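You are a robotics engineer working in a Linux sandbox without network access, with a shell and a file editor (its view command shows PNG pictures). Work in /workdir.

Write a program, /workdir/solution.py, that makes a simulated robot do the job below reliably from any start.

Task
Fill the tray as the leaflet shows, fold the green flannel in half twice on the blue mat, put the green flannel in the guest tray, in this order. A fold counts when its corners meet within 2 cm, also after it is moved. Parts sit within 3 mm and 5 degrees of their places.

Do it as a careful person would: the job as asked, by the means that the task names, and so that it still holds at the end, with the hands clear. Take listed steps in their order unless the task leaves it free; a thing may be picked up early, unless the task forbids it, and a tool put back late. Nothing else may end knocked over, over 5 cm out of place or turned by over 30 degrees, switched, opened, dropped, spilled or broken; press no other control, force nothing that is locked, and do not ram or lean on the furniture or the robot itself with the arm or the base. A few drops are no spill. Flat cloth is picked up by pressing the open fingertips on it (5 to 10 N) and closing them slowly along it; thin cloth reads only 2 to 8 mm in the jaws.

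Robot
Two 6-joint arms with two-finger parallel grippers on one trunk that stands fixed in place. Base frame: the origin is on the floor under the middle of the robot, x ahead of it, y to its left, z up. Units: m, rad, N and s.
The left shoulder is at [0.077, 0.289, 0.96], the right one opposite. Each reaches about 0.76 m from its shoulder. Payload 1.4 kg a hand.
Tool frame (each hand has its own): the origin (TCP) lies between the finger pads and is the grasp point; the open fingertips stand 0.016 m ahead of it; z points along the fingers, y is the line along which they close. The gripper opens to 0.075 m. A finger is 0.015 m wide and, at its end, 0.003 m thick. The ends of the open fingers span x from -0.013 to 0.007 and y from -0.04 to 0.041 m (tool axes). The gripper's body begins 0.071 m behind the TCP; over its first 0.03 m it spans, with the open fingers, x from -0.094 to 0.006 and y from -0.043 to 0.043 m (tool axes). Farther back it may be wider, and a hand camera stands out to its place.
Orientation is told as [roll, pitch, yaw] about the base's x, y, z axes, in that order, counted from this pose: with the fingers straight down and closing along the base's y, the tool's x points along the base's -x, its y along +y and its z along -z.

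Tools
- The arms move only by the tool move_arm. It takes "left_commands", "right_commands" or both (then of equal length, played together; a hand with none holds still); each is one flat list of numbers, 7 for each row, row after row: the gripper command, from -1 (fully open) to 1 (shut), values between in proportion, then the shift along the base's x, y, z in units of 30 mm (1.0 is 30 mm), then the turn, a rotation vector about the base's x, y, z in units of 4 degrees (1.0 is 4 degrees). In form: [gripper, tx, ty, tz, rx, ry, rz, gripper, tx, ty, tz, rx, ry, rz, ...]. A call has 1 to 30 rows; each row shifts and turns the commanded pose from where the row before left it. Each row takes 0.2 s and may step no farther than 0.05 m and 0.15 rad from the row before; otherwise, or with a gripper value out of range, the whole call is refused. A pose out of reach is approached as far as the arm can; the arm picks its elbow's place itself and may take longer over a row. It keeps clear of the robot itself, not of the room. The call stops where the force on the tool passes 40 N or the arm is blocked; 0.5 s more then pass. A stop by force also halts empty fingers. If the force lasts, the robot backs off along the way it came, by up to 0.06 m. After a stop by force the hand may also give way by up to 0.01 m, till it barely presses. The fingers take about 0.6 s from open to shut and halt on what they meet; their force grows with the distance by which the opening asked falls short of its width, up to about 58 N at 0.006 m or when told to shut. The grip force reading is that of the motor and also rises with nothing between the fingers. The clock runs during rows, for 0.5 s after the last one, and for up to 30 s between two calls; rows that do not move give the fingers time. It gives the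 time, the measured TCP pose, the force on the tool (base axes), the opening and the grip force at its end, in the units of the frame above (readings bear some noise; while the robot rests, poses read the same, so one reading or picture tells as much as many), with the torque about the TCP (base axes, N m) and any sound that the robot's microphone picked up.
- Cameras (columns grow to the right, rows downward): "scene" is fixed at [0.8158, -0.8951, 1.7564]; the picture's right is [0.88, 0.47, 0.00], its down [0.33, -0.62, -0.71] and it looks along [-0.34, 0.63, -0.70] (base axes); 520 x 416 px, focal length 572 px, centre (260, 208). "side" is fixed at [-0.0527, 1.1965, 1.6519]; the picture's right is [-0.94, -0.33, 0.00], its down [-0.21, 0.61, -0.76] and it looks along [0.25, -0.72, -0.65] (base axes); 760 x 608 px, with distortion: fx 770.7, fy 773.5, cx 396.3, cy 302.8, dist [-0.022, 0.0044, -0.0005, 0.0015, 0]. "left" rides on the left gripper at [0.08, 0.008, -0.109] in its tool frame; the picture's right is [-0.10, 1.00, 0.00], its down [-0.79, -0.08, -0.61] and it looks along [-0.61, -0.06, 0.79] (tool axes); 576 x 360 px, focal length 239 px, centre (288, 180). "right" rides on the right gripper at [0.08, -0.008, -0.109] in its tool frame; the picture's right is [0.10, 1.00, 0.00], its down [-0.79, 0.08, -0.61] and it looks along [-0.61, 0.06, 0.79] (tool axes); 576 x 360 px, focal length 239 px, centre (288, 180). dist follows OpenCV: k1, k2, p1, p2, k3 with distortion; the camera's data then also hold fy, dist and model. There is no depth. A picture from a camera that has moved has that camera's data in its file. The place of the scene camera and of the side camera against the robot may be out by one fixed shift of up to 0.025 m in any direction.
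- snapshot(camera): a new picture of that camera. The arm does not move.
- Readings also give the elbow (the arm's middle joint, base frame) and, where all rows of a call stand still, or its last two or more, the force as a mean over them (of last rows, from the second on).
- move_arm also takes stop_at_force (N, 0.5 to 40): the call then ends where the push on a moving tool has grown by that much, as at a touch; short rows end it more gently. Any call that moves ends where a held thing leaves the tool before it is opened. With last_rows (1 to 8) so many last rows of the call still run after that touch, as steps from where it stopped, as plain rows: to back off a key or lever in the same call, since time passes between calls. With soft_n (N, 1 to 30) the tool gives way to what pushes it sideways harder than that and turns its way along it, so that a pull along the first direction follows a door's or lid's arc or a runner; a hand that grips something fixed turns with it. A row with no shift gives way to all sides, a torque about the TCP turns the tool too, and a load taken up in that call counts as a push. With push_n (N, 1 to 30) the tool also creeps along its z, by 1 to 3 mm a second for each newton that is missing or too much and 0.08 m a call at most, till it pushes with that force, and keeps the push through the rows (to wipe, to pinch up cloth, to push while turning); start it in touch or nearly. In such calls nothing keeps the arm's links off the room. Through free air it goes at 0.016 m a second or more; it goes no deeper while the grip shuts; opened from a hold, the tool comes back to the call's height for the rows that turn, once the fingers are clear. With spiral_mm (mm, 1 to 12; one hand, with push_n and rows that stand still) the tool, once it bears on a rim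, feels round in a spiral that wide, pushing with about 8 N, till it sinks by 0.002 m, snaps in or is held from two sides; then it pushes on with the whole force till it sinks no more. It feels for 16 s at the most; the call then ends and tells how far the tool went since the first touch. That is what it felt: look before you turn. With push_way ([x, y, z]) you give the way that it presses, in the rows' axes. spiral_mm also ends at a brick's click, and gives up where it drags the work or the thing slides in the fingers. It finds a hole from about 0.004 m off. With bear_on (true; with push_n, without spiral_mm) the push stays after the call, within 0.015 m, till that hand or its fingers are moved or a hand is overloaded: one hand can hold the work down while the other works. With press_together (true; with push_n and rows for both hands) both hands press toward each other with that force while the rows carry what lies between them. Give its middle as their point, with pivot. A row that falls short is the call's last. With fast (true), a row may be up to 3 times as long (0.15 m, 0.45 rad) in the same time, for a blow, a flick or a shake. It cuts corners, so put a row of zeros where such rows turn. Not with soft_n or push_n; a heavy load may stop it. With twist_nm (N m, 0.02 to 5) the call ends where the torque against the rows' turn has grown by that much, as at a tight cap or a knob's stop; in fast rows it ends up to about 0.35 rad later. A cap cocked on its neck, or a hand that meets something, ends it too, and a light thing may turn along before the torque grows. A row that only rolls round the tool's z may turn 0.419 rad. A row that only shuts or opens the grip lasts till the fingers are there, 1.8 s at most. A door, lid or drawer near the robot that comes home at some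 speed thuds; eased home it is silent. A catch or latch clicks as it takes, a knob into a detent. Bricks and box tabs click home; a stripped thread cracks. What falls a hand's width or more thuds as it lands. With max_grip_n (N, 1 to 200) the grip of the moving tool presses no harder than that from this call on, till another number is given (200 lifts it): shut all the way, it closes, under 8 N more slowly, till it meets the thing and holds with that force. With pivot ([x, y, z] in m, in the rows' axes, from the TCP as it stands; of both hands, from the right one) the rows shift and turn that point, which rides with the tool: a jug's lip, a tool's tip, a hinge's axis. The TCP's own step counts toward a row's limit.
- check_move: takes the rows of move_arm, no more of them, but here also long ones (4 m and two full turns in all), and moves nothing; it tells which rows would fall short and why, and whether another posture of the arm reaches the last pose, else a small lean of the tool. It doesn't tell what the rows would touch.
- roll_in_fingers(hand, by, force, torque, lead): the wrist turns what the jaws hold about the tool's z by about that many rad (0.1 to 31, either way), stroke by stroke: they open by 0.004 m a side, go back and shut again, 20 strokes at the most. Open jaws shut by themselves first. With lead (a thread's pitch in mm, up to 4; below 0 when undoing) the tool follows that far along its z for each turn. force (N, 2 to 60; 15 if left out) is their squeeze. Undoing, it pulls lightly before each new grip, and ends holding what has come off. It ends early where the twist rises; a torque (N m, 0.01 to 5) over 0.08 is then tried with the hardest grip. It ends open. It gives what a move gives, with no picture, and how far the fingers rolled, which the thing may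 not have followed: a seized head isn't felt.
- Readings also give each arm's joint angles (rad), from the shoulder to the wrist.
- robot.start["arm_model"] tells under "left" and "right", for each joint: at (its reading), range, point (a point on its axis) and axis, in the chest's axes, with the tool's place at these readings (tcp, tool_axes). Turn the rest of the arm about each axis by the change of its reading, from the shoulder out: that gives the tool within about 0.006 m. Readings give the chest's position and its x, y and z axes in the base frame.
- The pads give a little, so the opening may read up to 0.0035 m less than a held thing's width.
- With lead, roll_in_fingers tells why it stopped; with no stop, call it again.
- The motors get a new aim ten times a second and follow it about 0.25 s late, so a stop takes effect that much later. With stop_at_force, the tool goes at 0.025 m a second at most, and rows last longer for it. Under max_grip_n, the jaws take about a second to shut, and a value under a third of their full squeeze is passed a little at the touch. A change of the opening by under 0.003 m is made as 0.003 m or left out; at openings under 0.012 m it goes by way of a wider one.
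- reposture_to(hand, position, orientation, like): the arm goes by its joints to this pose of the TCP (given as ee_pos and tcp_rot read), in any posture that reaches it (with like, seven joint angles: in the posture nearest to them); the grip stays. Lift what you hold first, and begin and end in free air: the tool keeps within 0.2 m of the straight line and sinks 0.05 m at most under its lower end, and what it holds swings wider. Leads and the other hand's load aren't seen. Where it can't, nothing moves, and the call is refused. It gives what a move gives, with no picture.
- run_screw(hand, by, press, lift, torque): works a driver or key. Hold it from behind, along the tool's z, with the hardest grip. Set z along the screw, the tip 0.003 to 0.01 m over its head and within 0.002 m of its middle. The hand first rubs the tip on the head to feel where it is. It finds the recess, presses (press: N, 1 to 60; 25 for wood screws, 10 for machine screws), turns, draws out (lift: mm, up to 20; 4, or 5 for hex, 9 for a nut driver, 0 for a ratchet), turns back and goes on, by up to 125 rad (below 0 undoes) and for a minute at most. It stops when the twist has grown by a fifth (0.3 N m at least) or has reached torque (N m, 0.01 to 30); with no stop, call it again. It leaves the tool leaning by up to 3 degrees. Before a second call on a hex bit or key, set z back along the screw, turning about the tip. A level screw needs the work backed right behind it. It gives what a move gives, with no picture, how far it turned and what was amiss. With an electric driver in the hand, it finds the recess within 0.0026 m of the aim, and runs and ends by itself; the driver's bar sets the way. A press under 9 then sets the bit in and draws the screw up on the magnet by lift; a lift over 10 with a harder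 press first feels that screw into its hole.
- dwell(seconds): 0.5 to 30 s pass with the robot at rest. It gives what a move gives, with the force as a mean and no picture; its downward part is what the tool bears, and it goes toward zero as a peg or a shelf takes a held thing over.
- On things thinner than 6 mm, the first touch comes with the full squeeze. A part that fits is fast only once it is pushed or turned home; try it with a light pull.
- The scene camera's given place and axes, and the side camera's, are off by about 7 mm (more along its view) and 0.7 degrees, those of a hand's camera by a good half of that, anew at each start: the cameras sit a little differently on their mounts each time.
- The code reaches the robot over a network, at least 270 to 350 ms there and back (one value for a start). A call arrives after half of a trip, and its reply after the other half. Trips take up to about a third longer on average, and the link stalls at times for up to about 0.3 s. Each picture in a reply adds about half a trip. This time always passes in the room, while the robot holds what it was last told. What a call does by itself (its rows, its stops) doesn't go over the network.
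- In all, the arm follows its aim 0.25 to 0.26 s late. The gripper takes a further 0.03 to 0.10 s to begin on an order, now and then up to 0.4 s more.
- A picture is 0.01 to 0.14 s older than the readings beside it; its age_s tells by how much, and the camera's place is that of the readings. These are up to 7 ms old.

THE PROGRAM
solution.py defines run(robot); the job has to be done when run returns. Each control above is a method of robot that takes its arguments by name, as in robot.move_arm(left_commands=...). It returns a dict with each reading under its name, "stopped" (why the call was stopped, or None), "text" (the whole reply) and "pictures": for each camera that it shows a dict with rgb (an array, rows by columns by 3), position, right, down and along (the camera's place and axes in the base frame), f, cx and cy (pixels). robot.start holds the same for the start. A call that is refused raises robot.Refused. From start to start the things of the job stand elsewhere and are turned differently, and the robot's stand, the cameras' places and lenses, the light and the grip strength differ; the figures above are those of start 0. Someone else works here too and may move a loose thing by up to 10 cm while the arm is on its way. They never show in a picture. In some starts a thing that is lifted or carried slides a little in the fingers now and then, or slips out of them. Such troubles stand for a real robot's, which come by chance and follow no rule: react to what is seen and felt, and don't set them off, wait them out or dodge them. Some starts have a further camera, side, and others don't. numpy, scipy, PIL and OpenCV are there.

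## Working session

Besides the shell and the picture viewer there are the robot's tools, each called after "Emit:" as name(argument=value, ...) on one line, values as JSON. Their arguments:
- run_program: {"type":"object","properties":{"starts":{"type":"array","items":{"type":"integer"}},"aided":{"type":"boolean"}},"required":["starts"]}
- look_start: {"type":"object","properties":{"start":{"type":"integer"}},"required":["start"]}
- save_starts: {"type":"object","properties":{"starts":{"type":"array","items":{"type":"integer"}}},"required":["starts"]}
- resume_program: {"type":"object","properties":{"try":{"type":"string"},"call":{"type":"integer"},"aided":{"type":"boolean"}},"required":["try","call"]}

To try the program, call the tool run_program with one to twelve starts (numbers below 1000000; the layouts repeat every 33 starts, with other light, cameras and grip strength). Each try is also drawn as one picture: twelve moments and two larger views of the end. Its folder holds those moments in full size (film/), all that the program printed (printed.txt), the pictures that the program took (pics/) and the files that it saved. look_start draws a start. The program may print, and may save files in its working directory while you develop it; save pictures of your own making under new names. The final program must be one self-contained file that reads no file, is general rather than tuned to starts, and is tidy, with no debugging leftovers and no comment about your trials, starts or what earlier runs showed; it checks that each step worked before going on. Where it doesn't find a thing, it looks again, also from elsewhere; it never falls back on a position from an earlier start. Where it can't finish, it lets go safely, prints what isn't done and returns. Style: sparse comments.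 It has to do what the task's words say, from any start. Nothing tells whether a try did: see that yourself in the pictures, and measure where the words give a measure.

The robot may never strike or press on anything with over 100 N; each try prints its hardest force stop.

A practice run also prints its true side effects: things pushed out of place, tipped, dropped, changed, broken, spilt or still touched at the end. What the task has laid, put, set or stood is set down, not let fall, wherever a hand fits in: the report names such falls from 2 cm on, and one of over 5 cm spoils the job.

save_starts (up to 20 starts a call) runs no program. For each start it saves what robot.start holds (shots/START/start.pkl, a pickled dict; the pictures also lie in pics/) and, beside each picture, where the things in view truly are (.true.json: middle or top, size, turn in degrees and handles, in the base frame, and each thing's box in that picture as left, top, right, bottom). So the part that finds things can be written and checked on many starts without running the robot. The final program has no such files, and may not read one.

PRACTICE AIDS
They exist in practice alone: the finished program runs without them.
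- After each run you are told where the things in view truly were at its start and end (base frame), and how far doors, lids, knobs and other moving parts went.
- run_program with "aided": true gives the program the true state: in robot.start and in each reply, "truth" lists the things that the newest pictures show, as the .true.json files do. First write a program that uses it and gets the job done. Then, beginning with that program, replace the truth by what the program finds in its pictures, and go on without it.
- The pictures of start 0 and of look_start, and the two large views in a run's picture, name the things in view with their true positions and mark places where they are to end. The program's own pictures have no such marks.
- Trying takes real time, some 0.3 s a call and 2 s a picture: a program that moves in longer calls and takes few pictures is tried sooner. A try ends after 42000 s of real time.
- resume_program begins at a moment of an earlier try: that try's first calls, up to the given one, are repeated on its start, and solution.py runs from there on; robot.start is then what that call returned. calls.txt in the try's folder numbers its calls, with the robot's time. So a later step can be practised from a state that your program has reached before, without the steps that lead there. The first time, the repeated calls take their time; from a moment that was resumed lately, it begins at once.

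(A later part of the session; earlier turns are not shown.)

```bash
cd /workdir && cut -c1-130 runs/032_start31/say.txt | tail -12; sed -n '/\[6[3-9] /,/\[8[4-9] /p' runs/031_start31/say.txt | sed -E 's/ \[0.*//' | cut -c1-100; sed -n '/\[11[0-9] /,/\[127 /p' runs/031_start31/say.txt | sed -E 's/ \[0.*//' | cut -c1-100 | tail -8
```

```text
[46 87s] refit toothpaste m0.50 c0.98 s0.8 err(3,-0,1)3
[49 91s] refit toothpaste m0.69 c0.99 s0.9 err(2,-0,1)3
[50 93s] close in toothpaste (0.4,-1.1,2.3|-0.4,-0.1,-0.3)
[51 94s] close in toothpaste (0.7,-0.6,2.1|-0.4,-0.2,-0.2)
[52 96s] close in toothpaste (0.4,0.8,0.4|0.1,0.1,0.1)
[53 98s] w 0.0085 F 17.8 []
[54 99s] w 0.0085 F 17.7 []
[54 99s] shut toothpaste -2.5
[55 99s] gripped toothpaste m0.45 c0.96 s0.7 err(2,-0,1)2 tilt1/0
[56 101s] w 0.0085 F 18.1 []
[57 101s] held toothpaste m0.53 c0.99 s0.8 err(2,1,0)2 tilt2/1 [0.53 (-0.1,0.1,-0.1|-0.0,0.0,-0.0); 0.52 (-0.3,-0.1,-0.0|-0.1,0.3,
[57 101s] cpu 1.332478867
[63 134s] shut toothpaste -2.5
[64 134s] gripped toothpaste m0.43 c0.99 s0.7 err(0,1,1)2 tilt1/0
[66 136s] held toothpaste m0.49 c0.98 s0.8 err(1,1,2)2 tilt1/1
[68 141s] held toothpaste m0.43 c0.97 s0.8 err(1,1,1)2 tilt1/1
[72 146s] held toothpaste m0.46 c0.98 s0.8 err(1,1,1)2 tilt1/0
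[73 148s] over toothpaste 8.0 (-0.0,-0.7,1.0|0.1,-0.1,0.1)
[74 149s] over toothpaste 5.0 (1.6,-1.7,1.2|-0.4,-0.4,0.0)
[75 150s] over toothpaste 3.0 (0.4,1.1,-0.4|-0.1,0.2,0.2)
[76 152s] over toothpaste 2.0 (0.9,1.4,-0.7|0.2,-0.0,-0.2)
[77 153s] over toothpaste 2.0 (0.1,1.3,0.2|0.2,0.0,-0.1)
[78 155s] over toothpaste 2.0 (-0.3,0.1,0.4|-0.0,-0.2,0.2)
[79 156s] in toothpaste 0.0 (0.3,0.5,-1.1|0.1,0.0,0.2) 1.1
[80 158s] in toothpaste 0.0 (-0.2,-0.5,-0.9|-0.1,0.3,0.0) 1.9
[81 159s] in toothpaste 0.0 (-1.4,0.1,-0.7|-0.1,0.3,-0.1) 2.4
[82 161s] in toothpaste 0.0 (-1.8,0.0,-0.7|0.0,0.4,-0.2) 3.0
[82 161s] letting go toothpaste (1.8,-0.0,0.7|-0.0,-0.4,0.2)
[96 199s] refit toothpaste m0.71 c0.99 s4.0 err(0,-1,1)0
[96 199s] plan toothpaste right grip0 lean0.8 merit0.79 seat
[98 204s] refit toothpaste m0.70 c0.98 s0.6 err(0,-1,1)0
[101 208s] refit toothpaste m0.71 c0.98 s0.8 err(-0,-1,1)0
[104 212s] refit toothpaste m0.71 c0.97 s1.0 err(0,0,0)0
[105 214s] close in toothpaste (-0.2,1.7,0.9|0.2,-0.2,-0.0)
[106 216s] close in toothpaste (0.7,0.7,0.7|0.2,-0.2,-0.2)
[108 220s] shut toothpaste -2.1
[109 220s] gripped toothpaste m0.44 c0.94 s0.6 err(1,0,0)-1
[111 222s] held toothpaste m0.45 c0.97 s0.6 err(1,1,0)-1 tilt1/1
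[113 228s] held toothpaste m0.52 c0.96 s0.6 err(0,-2,1)-0
[117 233s] held toothpaste m0.47 c0.81 s0.6 err(1,-1,1)-0 tilt1/0
[118 235s] over toothpaste 24.0 (0.6,0.9,2.1|0.2,-0.2,0.2)
[119 236s] over toothpaste 21.0 (-0.6,-0.2,-0.1|0.2,-0.1,0.1)
[120 238s] over toothpaste 19.0 (0.3,1.5,2.8|0.1,-0.3,0.1)
[121 239s] over toothpaste 18.0 (0.1,1.7,3.4|0.2,-0.1,-0.1)
[122 240s] over toothpaste 18.0 (1.2,0.3,2.7|0.2,-0.1,-0.3)
[123 242s] over toothpaste 18.0 (0.1,-0.8,-2.1|-0.1,0.0,0.1)
[124 243s] in toothpaste 13.0 (-0.8,-1.1,-5.3|-0.3,0.2,0.1) 0.6
[125 245s] in toothpaste 7.0 (-0.1,-1.5,-1.6|-0.2,0.1,0.1) 2.1
[126 247s] in toothpaste 0.0 (-0.8,0.8,-0.5|-0.2,0.2,0.1) 2.5
[126 247s] letting go toothpaste (0.7,-0.8,0.5|0.2,-0.2,-0.1)
[139 281s] check toothpaste m0.56 c0.99 s3.1 err(0,-2,0)1 at(139,-76,12) (0.1,-0.3,0.4|0.0,0.0,0.6)
[139 281s] next green bottle
[139 281s] plan green bottle right grip0 lean0.4 merit0.96 stop
[141 286s] refit green bottle m0.76 c0.82 s1.0 err(0,-1,0)
[141 286s] refit orange bottle m0.81 c0.89 s1.0 err(-0,-1,1)
[141 286s] refit pink bottle m0.81 c0.65 s0.7 err(2,-2,-0)
[141 286s] refit candle m0.76 c0.96 s1.0 err(0,-2,-1)
[144 289s] refit green bottle m0.77 c0.84 s1.0 err(-0,-1,-0)
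[147 294s] refit green bottle m0.68 c0.81 s1.0 err(0,-0,0)
[148 296s] close in green bottle (1.9,-0.5,2.4|-0.0,-0.3,0.1)
[149 297s] close in green bottle (0.8,-1.1,1.6|0.0,-0.1,0.1)
[150 299s] close in green bottle (0.4,-0.4,1.1|0.0,-0.1,0.1)
[152 302s] shut green bottle -0.9
[153 302s] gripped green bottle m0.60 c0.80 s0.7 err(0,-0,1)
[155 304s] held green bottle m0.69 c0.81 s0.7 err(-0,1,-0) tilt1/1
[160 315s] trouble DROPPED green bottle 1.0 ('(-54,69,23)', 90)
[161 318s] trouble green bottle the green bottle has slipped out of the fingers
[177 351s] refit orange bottle m0.80 c0.94 s4.2 err(-0,-0,1)
[177 351s] refit pink bottle m0.80 c0.96 s2.7 err(1,-0,0)
[177 351s] refit dish m0.67 c0.96 s3.7 err(-0,-0,0)-0
[177 351s] refit candle m0.86 c0.99 s4.6 err(-0,-1,-1)
[177 351s] refit soap m0.93 c0.99 s4.7 err(0,-1,0)0
[177 351s] refit pot m0.81 c0.99 s4.0 err(-0,-0,0)
[177 351s] refit lid m0.72 c0.83 s3.6 err(0,-1,1)
[177 351s] found green bottle m0.13 c0.39 s1.0 err(-26,-34,26) tilt90/0
[177 351s] searched green bottle m0.69 c0.89 s1.3 err(1,0,1) tilt90/91
[182 370s] searched green bottle m0.67 c0.89 s3.3 err(1,1,0) tilt90/90
[182 370s] plan green bottle None
[182 370s] next orange bottle
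[182 370s] plan orange bottle left grip0 lean0.7 merit0.87 seat
[184 384s] refit orange bottle m0.83 c0.92 s0.8 err(-1,1,0)
[184 384s] refit pink bottle m0.85 c0.98 s1.0 err(0,-1,-0)
[184 384s] refit pot m0.91 c0.86 s0.4 err(-1,-0,1)
[184 384s] refit candle m0.88 c0.80 s0.4 err(-1,-1,-1)
[184 384s] refit soap m0.67 c0.84 s1.0 err(-1,-1,-0)-0
[187 388s] refit orange bottle m0.80 c0.92 s0.9 err(-1,1,0)
[190 392s] refit orange bottle m0.62 c0.95 s1.0 err(-0,1,0)
[191 394s] close in orange bottle (1.4,0.8,-0.1|-0.0,-0.0,0.2)
[192 396s] close in orange bottle (0.7,0.9,0.1|0.1,0.0,-0.1)
[194 399s] shut orange bottle -0.9
[195 399s] gripped orange bottle m0.56 c0.87 s0.8 err(-1,1,0)
[197 401s] held orange bottle m0.59 c0.90 s0.8 err(-0,1,0) tilt2/1
[199 406s] held orange bottle m0.58 c0.86 s0.8 err(-1,-0,1) tilt1/1
[203 411s] held orange bottle m0.63 c0.92 s0.8 err(-0,0,1)
[204 413s] over orange bottle 28.0 (-1.9,0.2,-1.4|-0.1,0.1,-0.1)
[205 415s] over orange bottle 25.0 (-0.2,-0.2,1.3|0.2,0.0,-0.1)
[206 416s] over orange bottle 23.0 (1.3,-0.4,1.2|-0.0,-0.0,0.0)
[207 418s] over orange bottle 22.0 (1.6,0.1,1.5|0.0,-0.1,0.1)
[208 419s] over orange bottle 22.0 (-0.3,-0.2,-0.5|0.1,0.1,-0.1)
[209 421s] in orange bottle 17.0 (0.0,0.3,-2.9|0.0,-0.1,-0.1) 2.3
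[210 422s] in orange bottle 11.0 (-1.0,0.3,0.0|0.0,-0.1,-0.1) 2.3
[211 424s] in orange bottle 5.0 (-0.9,-0.3,0.3|0.0,-0.1,-0.1) 2.1
[212 425s] in orange bottle 0.0 (0.1,0.5,-1.0|0.1,0.2,0.1) 3.1
[213 426s] in orange bottle 0.0 (-0.2,0.6,-0.9|0.1,0.2,0.1) 3.8
[214 428s] in orange bottle 0.0 (-0.9,0.5,-1.0|0.1,0.3,0.1) 4.6
[215 429s] in orange bottle 0.0 (-1.1,0.5,-1.1|0.1,0.1,-0.1) 5.5
[215 429s] letting go orange bottle (1.3,-0.6,1.1|-0.1,-0.1,0.0)
[223 446s] check orange bottle m0.83 c0.88 s1.4 err(-0,-0,0) at(140,26,8) (0.8,-0.4,0.2|0.0,0.0,-0.0
[223 446s] next pink bottle
[223 446s] plan pink bottle right grip0 lean1.1 merit0.69 seat
[228 456s] refit pink bottle m0.77 c0.91 s0.7 err(0,-1,-0)
[231 460s] refit pink bottle m0.74 c0.88 s1.0 err(1,-1,0)
[232 462s] close in pink bottle (2.1,-1.6,3.4|-0.3,-0.1,-0.5)
[233 464s] close in pink bottle (-0.9,-2.1,0.4|-0.0,0.3,-0.4)
[234 465s] close in pink bottle (-0.1,-1.0,1.8|0.0,-0.0,-0.3)
[235 466s] close in pink bottle (2.0,0.6,4.7|0.1,-0.3,-0.2)
[236 468s] close in pink bottle (3.1,0.9,4.5|0.1,-0.6,-0.1)
[237 469s] close in pink bottle (-0.1,0.1,-2.1|0.0,-0.0,0.3)
[238 471s] close in pink bottle (-0.7,-0.4,-2.8|0.0,0.1,0.2)
[240 474s] shut pink bottle -0.9
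[241 474s] gripped pink bottle m0.66 c0.66 s0.8 err(0,0,1)
[243 476s] held pink bottle m0.70 c0.78 s0.8 err(-0,1,1) tilt1/1
[245 482s] held pink bottle m0.76 c0.82 s0.8 err(-0,-1,1) tilt1/1
[249 487s] held pink bottle m0.72 c0.90 s0.8 err(0,-0,1)
[250 489s] over pink bottle 28.0 (-0.8,-1.2,-1.4|-0.3,0.2,0.2)
[251 490s] over pink bottle 25.0 (1.3,0.0,3.3|0.1,-0.0,0.1)
[252 492s] over pink bottle 23.0 (1.0,0.2,1.0|0.1,-0.1,0.1)
[253 493s] over pink bottle 22.0 (-0.5,-0.2,-1.7|-0.1,0.0,0.2)
[254 494s] in pink bottle 17.0 (-0.1,0.5,-2.1|-0.1,0.0,0.2) 1.5
[255 496s] in pink bottle 11.0 (-0.1,-0.1,0.4|0.0,-0.0,0.0) 1.1
[256 498s] in pink bottle 5.0 (0.0,0.2,1.0|0.1,-0.1,0.1) 0.1
[257 499s] in pink bottle 0.0 (-0.3,-0.2,-0.8|0.0,-0.1,-0.1) 0.9
[258 500s] in pink bottle 0.0 (-0.9,-0.6,-0.9|-0.1,0.3,-0.2) 1.6
[259 502s] in pink bottle 0.0 (-0.5,-1.2,-0.8|-0.2,0.5,-0.1) 2.1
[260 503s] in pink bottle 0.0 (-0.9,-0.6,-0.5|-0.3,0.3,-0.0) 2.4
[260 503s] letting go pink bottle (1.1,0.5,0.5|0.3,-0.3,0.0)
[268 523s] check pink bottle m0.80 c0.93 s1.3 err(1,0,1) at(139,-25,8) (0.9,1.0,0.6|-0.0,0.0,0.0)
[268 523s] next pot
[268 523s] plan pot left grip0 lean0.5 merit0.94 seat
[270 529s] refit pot m0.88 c0.96 s1.0 err(0,1,1)
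[270 529s] refit candle m0.87 c0.96 s1.0 err(1,1,-1)
[270 529s] refit soap m0.88 c0.96 s1.0 err(2,1,-0)0
[273 533s] refit pot m0.72 c0.96 s1.0 err(-0,2,1)
[276 536s] refit pot m0.70 c0.96 s1.0 err(-0,1,0)
[277 538s] close in pot (0.1,-0.3,0.3|0.2,0.0,0.2)
[279 542s] shut pot -1.4
[280 542s] gripped pot m0.54 c0.94 s0.7 err(0,2,-1)
[282 544s] held pot m0.55 c0.96 s0.7 err(1,2,0) tilt1/1
[284 547s] held pot m0.56 c0.96 s0.7 err(-1,0,1) tilt1/1
[288 552s] held pot m0.63 c0.96 s0.7 err(-0,-0,1) tilt1/1
[289 555s] over pot 21.3 (-0.9,0.4,-1.6|0.2,0.4,-0.0)
[290 556s] over pot 18.3 (0.6,-0.9,0.8|-0.1,0.1,0.1)
[291 557s] over pot 16.3 (0.6,-0.0,-0.3|0.2,0.0,0.2)
[292 559s] over pot 15.3 (1.2,0.3,0.6|-0.0,-0.1,0.3)
[293 560s] over pot 15.3 (-1.4,0.3,-0.0|0.1,0.1,0.1)
[294 562s] over pot 15.3 (-1.1,0.8,-0.2|0.0,-0.2,-0.2)
[295 563s] in pot 10.3 (1.0,-0.0,0.8|-0.0,-0.2,-0.2) 0.8
[296 565s] in pot 4.3 (0.0,0.4,-1.2|0.0,-0.2,-0.2) 2.1
[297 566s] in pot 0.0 (-0.7,0.2,-0.3|0.2,0.1,0.2) 2.4
[297 566s] letting go pot (0.6,-0.0,0.3|-0.2,-0.1,-0.2)
[305 583s] check pot m0.85 c0.98 s1.6 err(0,-0,-0) at(82,-56,15) (1.1,-0.5,-0.4|0.0,-0.0,-0.0)
[305 583s] next dish
[310 597s] refit dish m0.78 c0.93 s2.0 err(-1,0,0)-0
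[310 597s] plan dish left grip2 lean0.2 merit0.67 seat
[312 603s] refit dish m0.77 c0.92 s1.0 err(-0,1,0)-0
[312 603s] refit candle m0.85 c0.88 s0.4 err(0,-1,-1)
[312 603s] refit soap m0.96 c0.96 s1.0 err(0,-0,-0)0
[312 603s] refit lid m0.83 c0.98 s0.8 err(-0,0,1)
[315 608s] refit dish m0.67 c0.95 s0.9 err(-0,1,0)-0
[318 611s] refit dish m0.66 c0.95 s0.9 err(-0,1,0)-0
[319 613s] close in dish (1.0,-0.4,0.0|-0.0,-0.0,0.2)
[321 616s] shut dish 0.4
[322 616s] gripped dish m0.51 c0.92 s0.8 err(-1,2,-0)0 tilt2/0
[324 618s] held dish m0.45 c0.91 s0.8 err(-2,0,1)0 tilt2/1
[329 628s] trouble DROPPED dish 1.0 ('(81,50,29)', 0)
[330 630s] trouble dish the dish has slipped out of the fingers
[346 663s] refit green bottle m0.67 c0.91 s1.6 err(1,0,0) tilt90/90
[346 663s] refit candle m0.87 c0.99 s4.7 err(0,-1,-1)
[346 663s] refit soap m0.94 c0.99 s4.8 err(0,-1,0)0
[346 663s] refit lid m0.72 c0.84 s3.7 err(0,-0,1)
[346 663s] found dish m0.46 c0.96 s2.7 err(-4,-13,7)-4
[346 663s] searched dish m0.75 c0.98 s1.7 err(-1,-4,1)1 tilt0/2
[351 682s] searched dish m0.74 c0.99 s3.5 err(0,-0,-1)0 tilt0/2
[356 698s] check dish m0.84 c0.97 s1.7 err(-0,-0,0)-0 at(81,50,20) (-0.4,1.7,-0.1|-0.0,-0.0,-0.2)
[356 698s] next candle
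[356 698s] plan candle right grip0 lean0.6 merit0.90 seat
[358 703s] refit candle m0.96 c0.96 s0.7 err(0,-1,-1)
[361 707s] refit candle m0.84 c0.96 s1.0 err(0,-0,-0)
[364 710s] refit candle m0.82 c0.92 s1.0 err(1,-1,-0)
[365 712s] close in candle (-0.9,-1.1,1.1|0.1,-0.1,0.0)
[366 714s] close in candle (-0.5,-0.1,1.5|0.1,-0.1,0.0)
[367 715s] close in candle (0.5,0.9,4.6|0.1,-0.1,0.1)
[368 717s] close in candle (1.7,0.6,4.2|0.2,-0.3,0.1)
[369 718s] close in candle (-0.2,0.5,-1.6|0.1,0.1,-0.0)
[370 720s] close in candle (-0.2,0.1,-1.4|0.1,0.1,-0.0)
[371 721s] close in candle (-0.2,0.5,-1.5|0.1,0.1,-0.0)
[373 725s] shut candle -0.9
[374 725s] gripped candle m0.69 c0.77 s0.8 err(0,-2,-0)
[376 727s] held candle m0.58 c0.73 s0.8 err(0,-2,1) tilt1/1
[378 731s] held candle m0.73 c0.78 s0.8 err(0,-0,1)
[382 736s] held candle m0.63 c0.74 s0.8 err(0,-1,-0)
[383 738s] over candle 48.0 (0.1,-0.4,-0.8|-0.2,0.2,0.2)
[384 740s] over candle 45.0 (1.3,-0.4,1.4|0.1,-0.2,0.1)
[385 741s] over candle 43.0 (0.2,0.2,0.9|0.3,-0.3,-0.2)
[386 743s] in candle 37.0 (-0.2,-0.2,-0.5|0.0,0.2,-0.1) 1.0
[387 744s] in candle 31.0 (-0.6,0.0,-1.6|-0.0,0.1,0.1) 2.5
[388 746s] in candle 23.1 (0.0,-0.1,-1.4|-0.0,0.1,-0.0) 3.9
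[389 747s] in candle 23.1 (-0.5,0.2,-0.2|-0.1,0.2,-0.0) 3.7
[390 749s] over candle 23.1 (-0.1,0.0,0.8|-0.1,0.1,-0.1)
[390 749s] letting go candle (0.0,-0.0,22.2|0.1,-0.1,0.1)
[398 766s] check candle m0.93 c0.83 s0.5 err(0,0,0) at(81,-55,20) (-0.3,1.7,0.7|0.0,-0.0,-0.0)
[398 766s] next soap
[403 780s] refit soap m0.95 c0.98 s2.0 err(0,-1,0)-0
[403 780s] plan soap left grip1 lean0.7 merit0.62 seat
[405 786s] refit soap m0.97 c0.92 s0.4 err(-1,1,-0)-0
[408 790s] refit soap m0.69 c0.96 s1.0 err(-2,0,-1)-0
[411 794s] refit soap m0.72 c0.95 s1.0 err(-1,0,-1)-0
[412 796s] close in soap (0.1,0.3,1.1|-0.0,-0.1,-0.1)
[414 800s] shut soap -0.3
[415 800s] gripped soap m0.49 c0.96 s0.6 err(-0,-0,-1)-0
[417 802s] held soap m0.51 c0.96 s0.7 err(0,-0,-1)-0 tilt1/0
[422 814s] trouble DROPPED soap 1.0 ('(79,51,36)', 0)
[423 816s] trouble soap the soap has slipped out of the fingers
[439 850s] refit green bottle m0.63 c0.90 s1.7 err(1,1,0) tilt90/90
[439 850s] refit lid m0.70 c0.83 s3.7 err(-0,-0,1)
[439 850s] found soap m0.20 c0.68 s1.8 err(-3,30,3)7
[439 850s] searched soap m0.73 c0.97 s1.6 err(0,-0,1)0
[444 867s] searched soap m0.74 c0.98 s3.7 err(0,0,1)-0 tilt0/2
[449 883s] check soap m0.80 c0.98 s1.7 err(-0,0,1)-0 at(79,51,25) (-1.9,2.4,0.9|-0.0,0.0,0.1)
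[449 883s] plan soap left grip2 lean0.3 merit0.58 seat
[451 888s] refit soap m0.86 c0.96 s0.7 err(-1,0,1)-0
[454 892s] refit soap m0.78 c0.96 s0.7 err(-1,-0,2)-0
[457 896s] refit soap m0.81 c0.96 s0.7 err(-1,-0,2)-0
[458 898s] close in soap (-0.8,0.1,0.4|-0.2,0.1,0.1)
[460 901s] shut soap -0.9
[461 901s] gripped soap m0.73 c0.96 s0.4 err(-1,-0,2)-0
[463 904s] held soap m0.78 c0.96 s0.8 err(-1,-1,2)-0 tilt1/1
[465 906s] held soap m0.86 c0.95 s0.8 err(-1,-0,1)-0 tilt0/4
[469 911s] held soap m0.85 c0.96 s0.8 err(-0,-0,0)0 tilt4/0
[470 913s] over soap 21.0 (0.4,0.3,-3.0|-0.1,0.5,-0.0)
[471 914s] over soap 18.0 (-0.2,0.2,-1.0|-0.1,0.3,-0.0)
[472 916s] over soap 16.0 (-0.2,0.8,-0.4|0.1,0.1,0.0)
[473 917s] over soap 15.0 (-0.2,0.3,-0.5|0.1,0.0,0.0)
[474 918s] in soap 10.0 (0.7,0.6,-1.2|-0.0,-0.2,0.0) 2.7
[475 920s] in soap 4.0 (-1.2,0.5,0.7|-0.0,-0.2,-0.0) 2.1
[476 921s] in soap 1.0 (-1.3,0.9,-1.0|0.1,0.0,0.0) 2.7
[477 923s] in soap 1.0 (-1.3,0.7,-0.8|0.1,0.1,0.0) 3.4
[478 924s] in soap 1.0 (-1.2,0.7,-0.8|0.2,0.4,0.0) 4.0
[479 926s] in soap 1.0 (-1.1,0.0,-0.7|0.2,0.6,-0.1) 4.6
[480 927s] over soap 1.0 (-0.7,0.5,-0.9|0.1,0.3,-0.0)
[481 928s] over soap 1.0 (-0.4,0.2,-0.8|0.0,-0.1,-0.0)
[481 928s] letting go soap (0.4,-0.2,1.8|-0.0,0.1,0.0)
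[489 945s] check soap m0.79 c0.98 s1.7 err(0,-0,-0)-1 at(81,49,25) (0.4,-0.3,0.1|0.0,0.0,-0.6)
[489 945s] next lid
[489 945s] plan lid left grip0 lean0.4 merit0.97 seat
[491 951s] refit lid m0.80 c0.99 s1.0 err(-0,1,1)
[494 955s] refit lid m0.85 c0.99 s1.0 err(-1,1,1)
[497 959s] refit lid m0.80 c0.99 s1.0 err(-0,1,0)
[498 961s] close in lid (-0.7,1.9,-0.8|0.2,0.0,0.0)
[499 962s] close in lid (0.4,-0.2,1.8|0.0,-0.1,0.0)
[500 964s] close in lid (0.7,0.0,1.8|0.0,-0.1,0.0)
[501 965s] close in lid (0.4,-0.7,2.6|-0.0,-0.1,0.0)
[502 967s] close in lid (0.4,-1.3,2.5|-0.1,-0.2,0.0)
[503 968s] close in lid (0.0,-0.8,0.4|-0.2,-0.2,0.0)
[505 972s] shut lid -0.6
[506 972s] gripped lid m0.77 c0.98 s0.8 err(-0,-1,-0)
[508 974s] held lid m0.76 c0.98 s0.8 err(-1,0,-1) tilt1/1
[510 978s] held lid m0.74 c0.98 s0.8 err(0,-0,1)
[514 983s] held lid m0.77 c0.98 s0.8 err(-0,-0,0)
[515 986s] over lid 13.9 (0.3,-0.6,-2.4|0.2,-0.1,0.1)
[516 987s] over lid 10.9 (0.0,-0.6,1.1|0.2,-0.1,0.1)
[517 988s] over lid 8.9 (0.7,-0.2,0.1|0.2,-0.1,0.2)
[518 990s] over lid 7.9 (-1.4,0.0,-0.9|0.0,0.2,0.1)
[519 991s] over lid 7.9 (-1.2,0.4,0.1|-0.0,-0.0,0.2)
[520 993s] over lid 7.9 (1.4,-0.9,3.6|-0.3,-0.5,-0.3)
[521 994s] in lid 2.9 (0.4,-0.6,0.4|-0.1,-0.2,-0.3) -1.3
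[522 996s] in lid 0.0 (-0.0,-0.6,-0.4|-0.0,-0.0,-0.0) -1.3
[522 996s] letting go lid (0.0,0.7,0.4|0.0,0.0,0.0)
[530 1012s] check lid m0.77 c0.99 s1.6 err(0,-0,0) at(82,-55,53) (0.7,1.1,-0.7|0.0,-0.0,-0.0)
[530 1012s] left out ['green bottle']
[531 1012s] cpu 69.877297383
[519 991s] over lid 7.9 (-1.2,0.4,0.1|-0.0,-0.0,0.2)
[520 993s] over lid 7.9 (1.4,-0.9,3.6|-0.3,-0.5,-0.3)
[521 994s] in lid 2.9 (0.4,-0.6,0.4|-0.1,-0.2,-0.3) -1.3
[522 996s] in lid 0.0 (-0.0,-0.6,-0.4|-0.0,-0.0,-0.0) -1.3
[522 996s] letting go lid (0.0,0.7,0.4|0.0,0.0,0.0)
[530 1012s] check lid m0.77 c0.99 s1.6 err(0,-0,0) at(82,-55,53) (0.7,1.1,-0.7|0.0,-0.0,-0.0)
[530 1012s] left out ['green bottle']
[531 1012s] cpu 69.877297383
```

```bash
cd /workdir && cat mk.sh && wc -l src/*.py && ls
```

```text
#!/bin/bash
# usage: mk.sh part part ... (after the core)
cd /workdir; f=""; for n in kin cam world rig "$@"; do f="$f src/$n.py"; done; cat $f > solution.py; python3 -m py_compile solution.py && wc -l solution.py
   135 src/cam.py
   388 src/cloth.py
    58 src/dev.py
   418 src/fill.py
   242 src/kin.py
   149 src/outline.py
    38 src/p1.py
    32 src/p2.py
   354 src/parts.py
   186 src/plan.py
    25 src/q0.py
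     5 src/q1.py
    20 src/q2.py
    13 src/q3.py
   363 src/rig.py
    30 src/setup.py
   278 src/world.py
    16 src/x1.py
    40 src/x2.py
   180 src/x3.py
    18 src/x3b.py
    42 src/x4.py
    25 src/x5.py
    21 src/x6.py
    24 src/x7.py
    45 src/x_base.py
    62 src/y0.py
    43 src/y1.py
    23 src/y2.py
    34 src/y3.py
    35 src/z0.py
    42 src/z1.py
    20 src/z2.py
    25 src/z3.py
    40 src/z4.py
    45 src/z5.py
  3514 total
__pycache__
mk.sh
pics
runs
shots
solution.py
src
src_v1
src_v2
start0
tools
v
```

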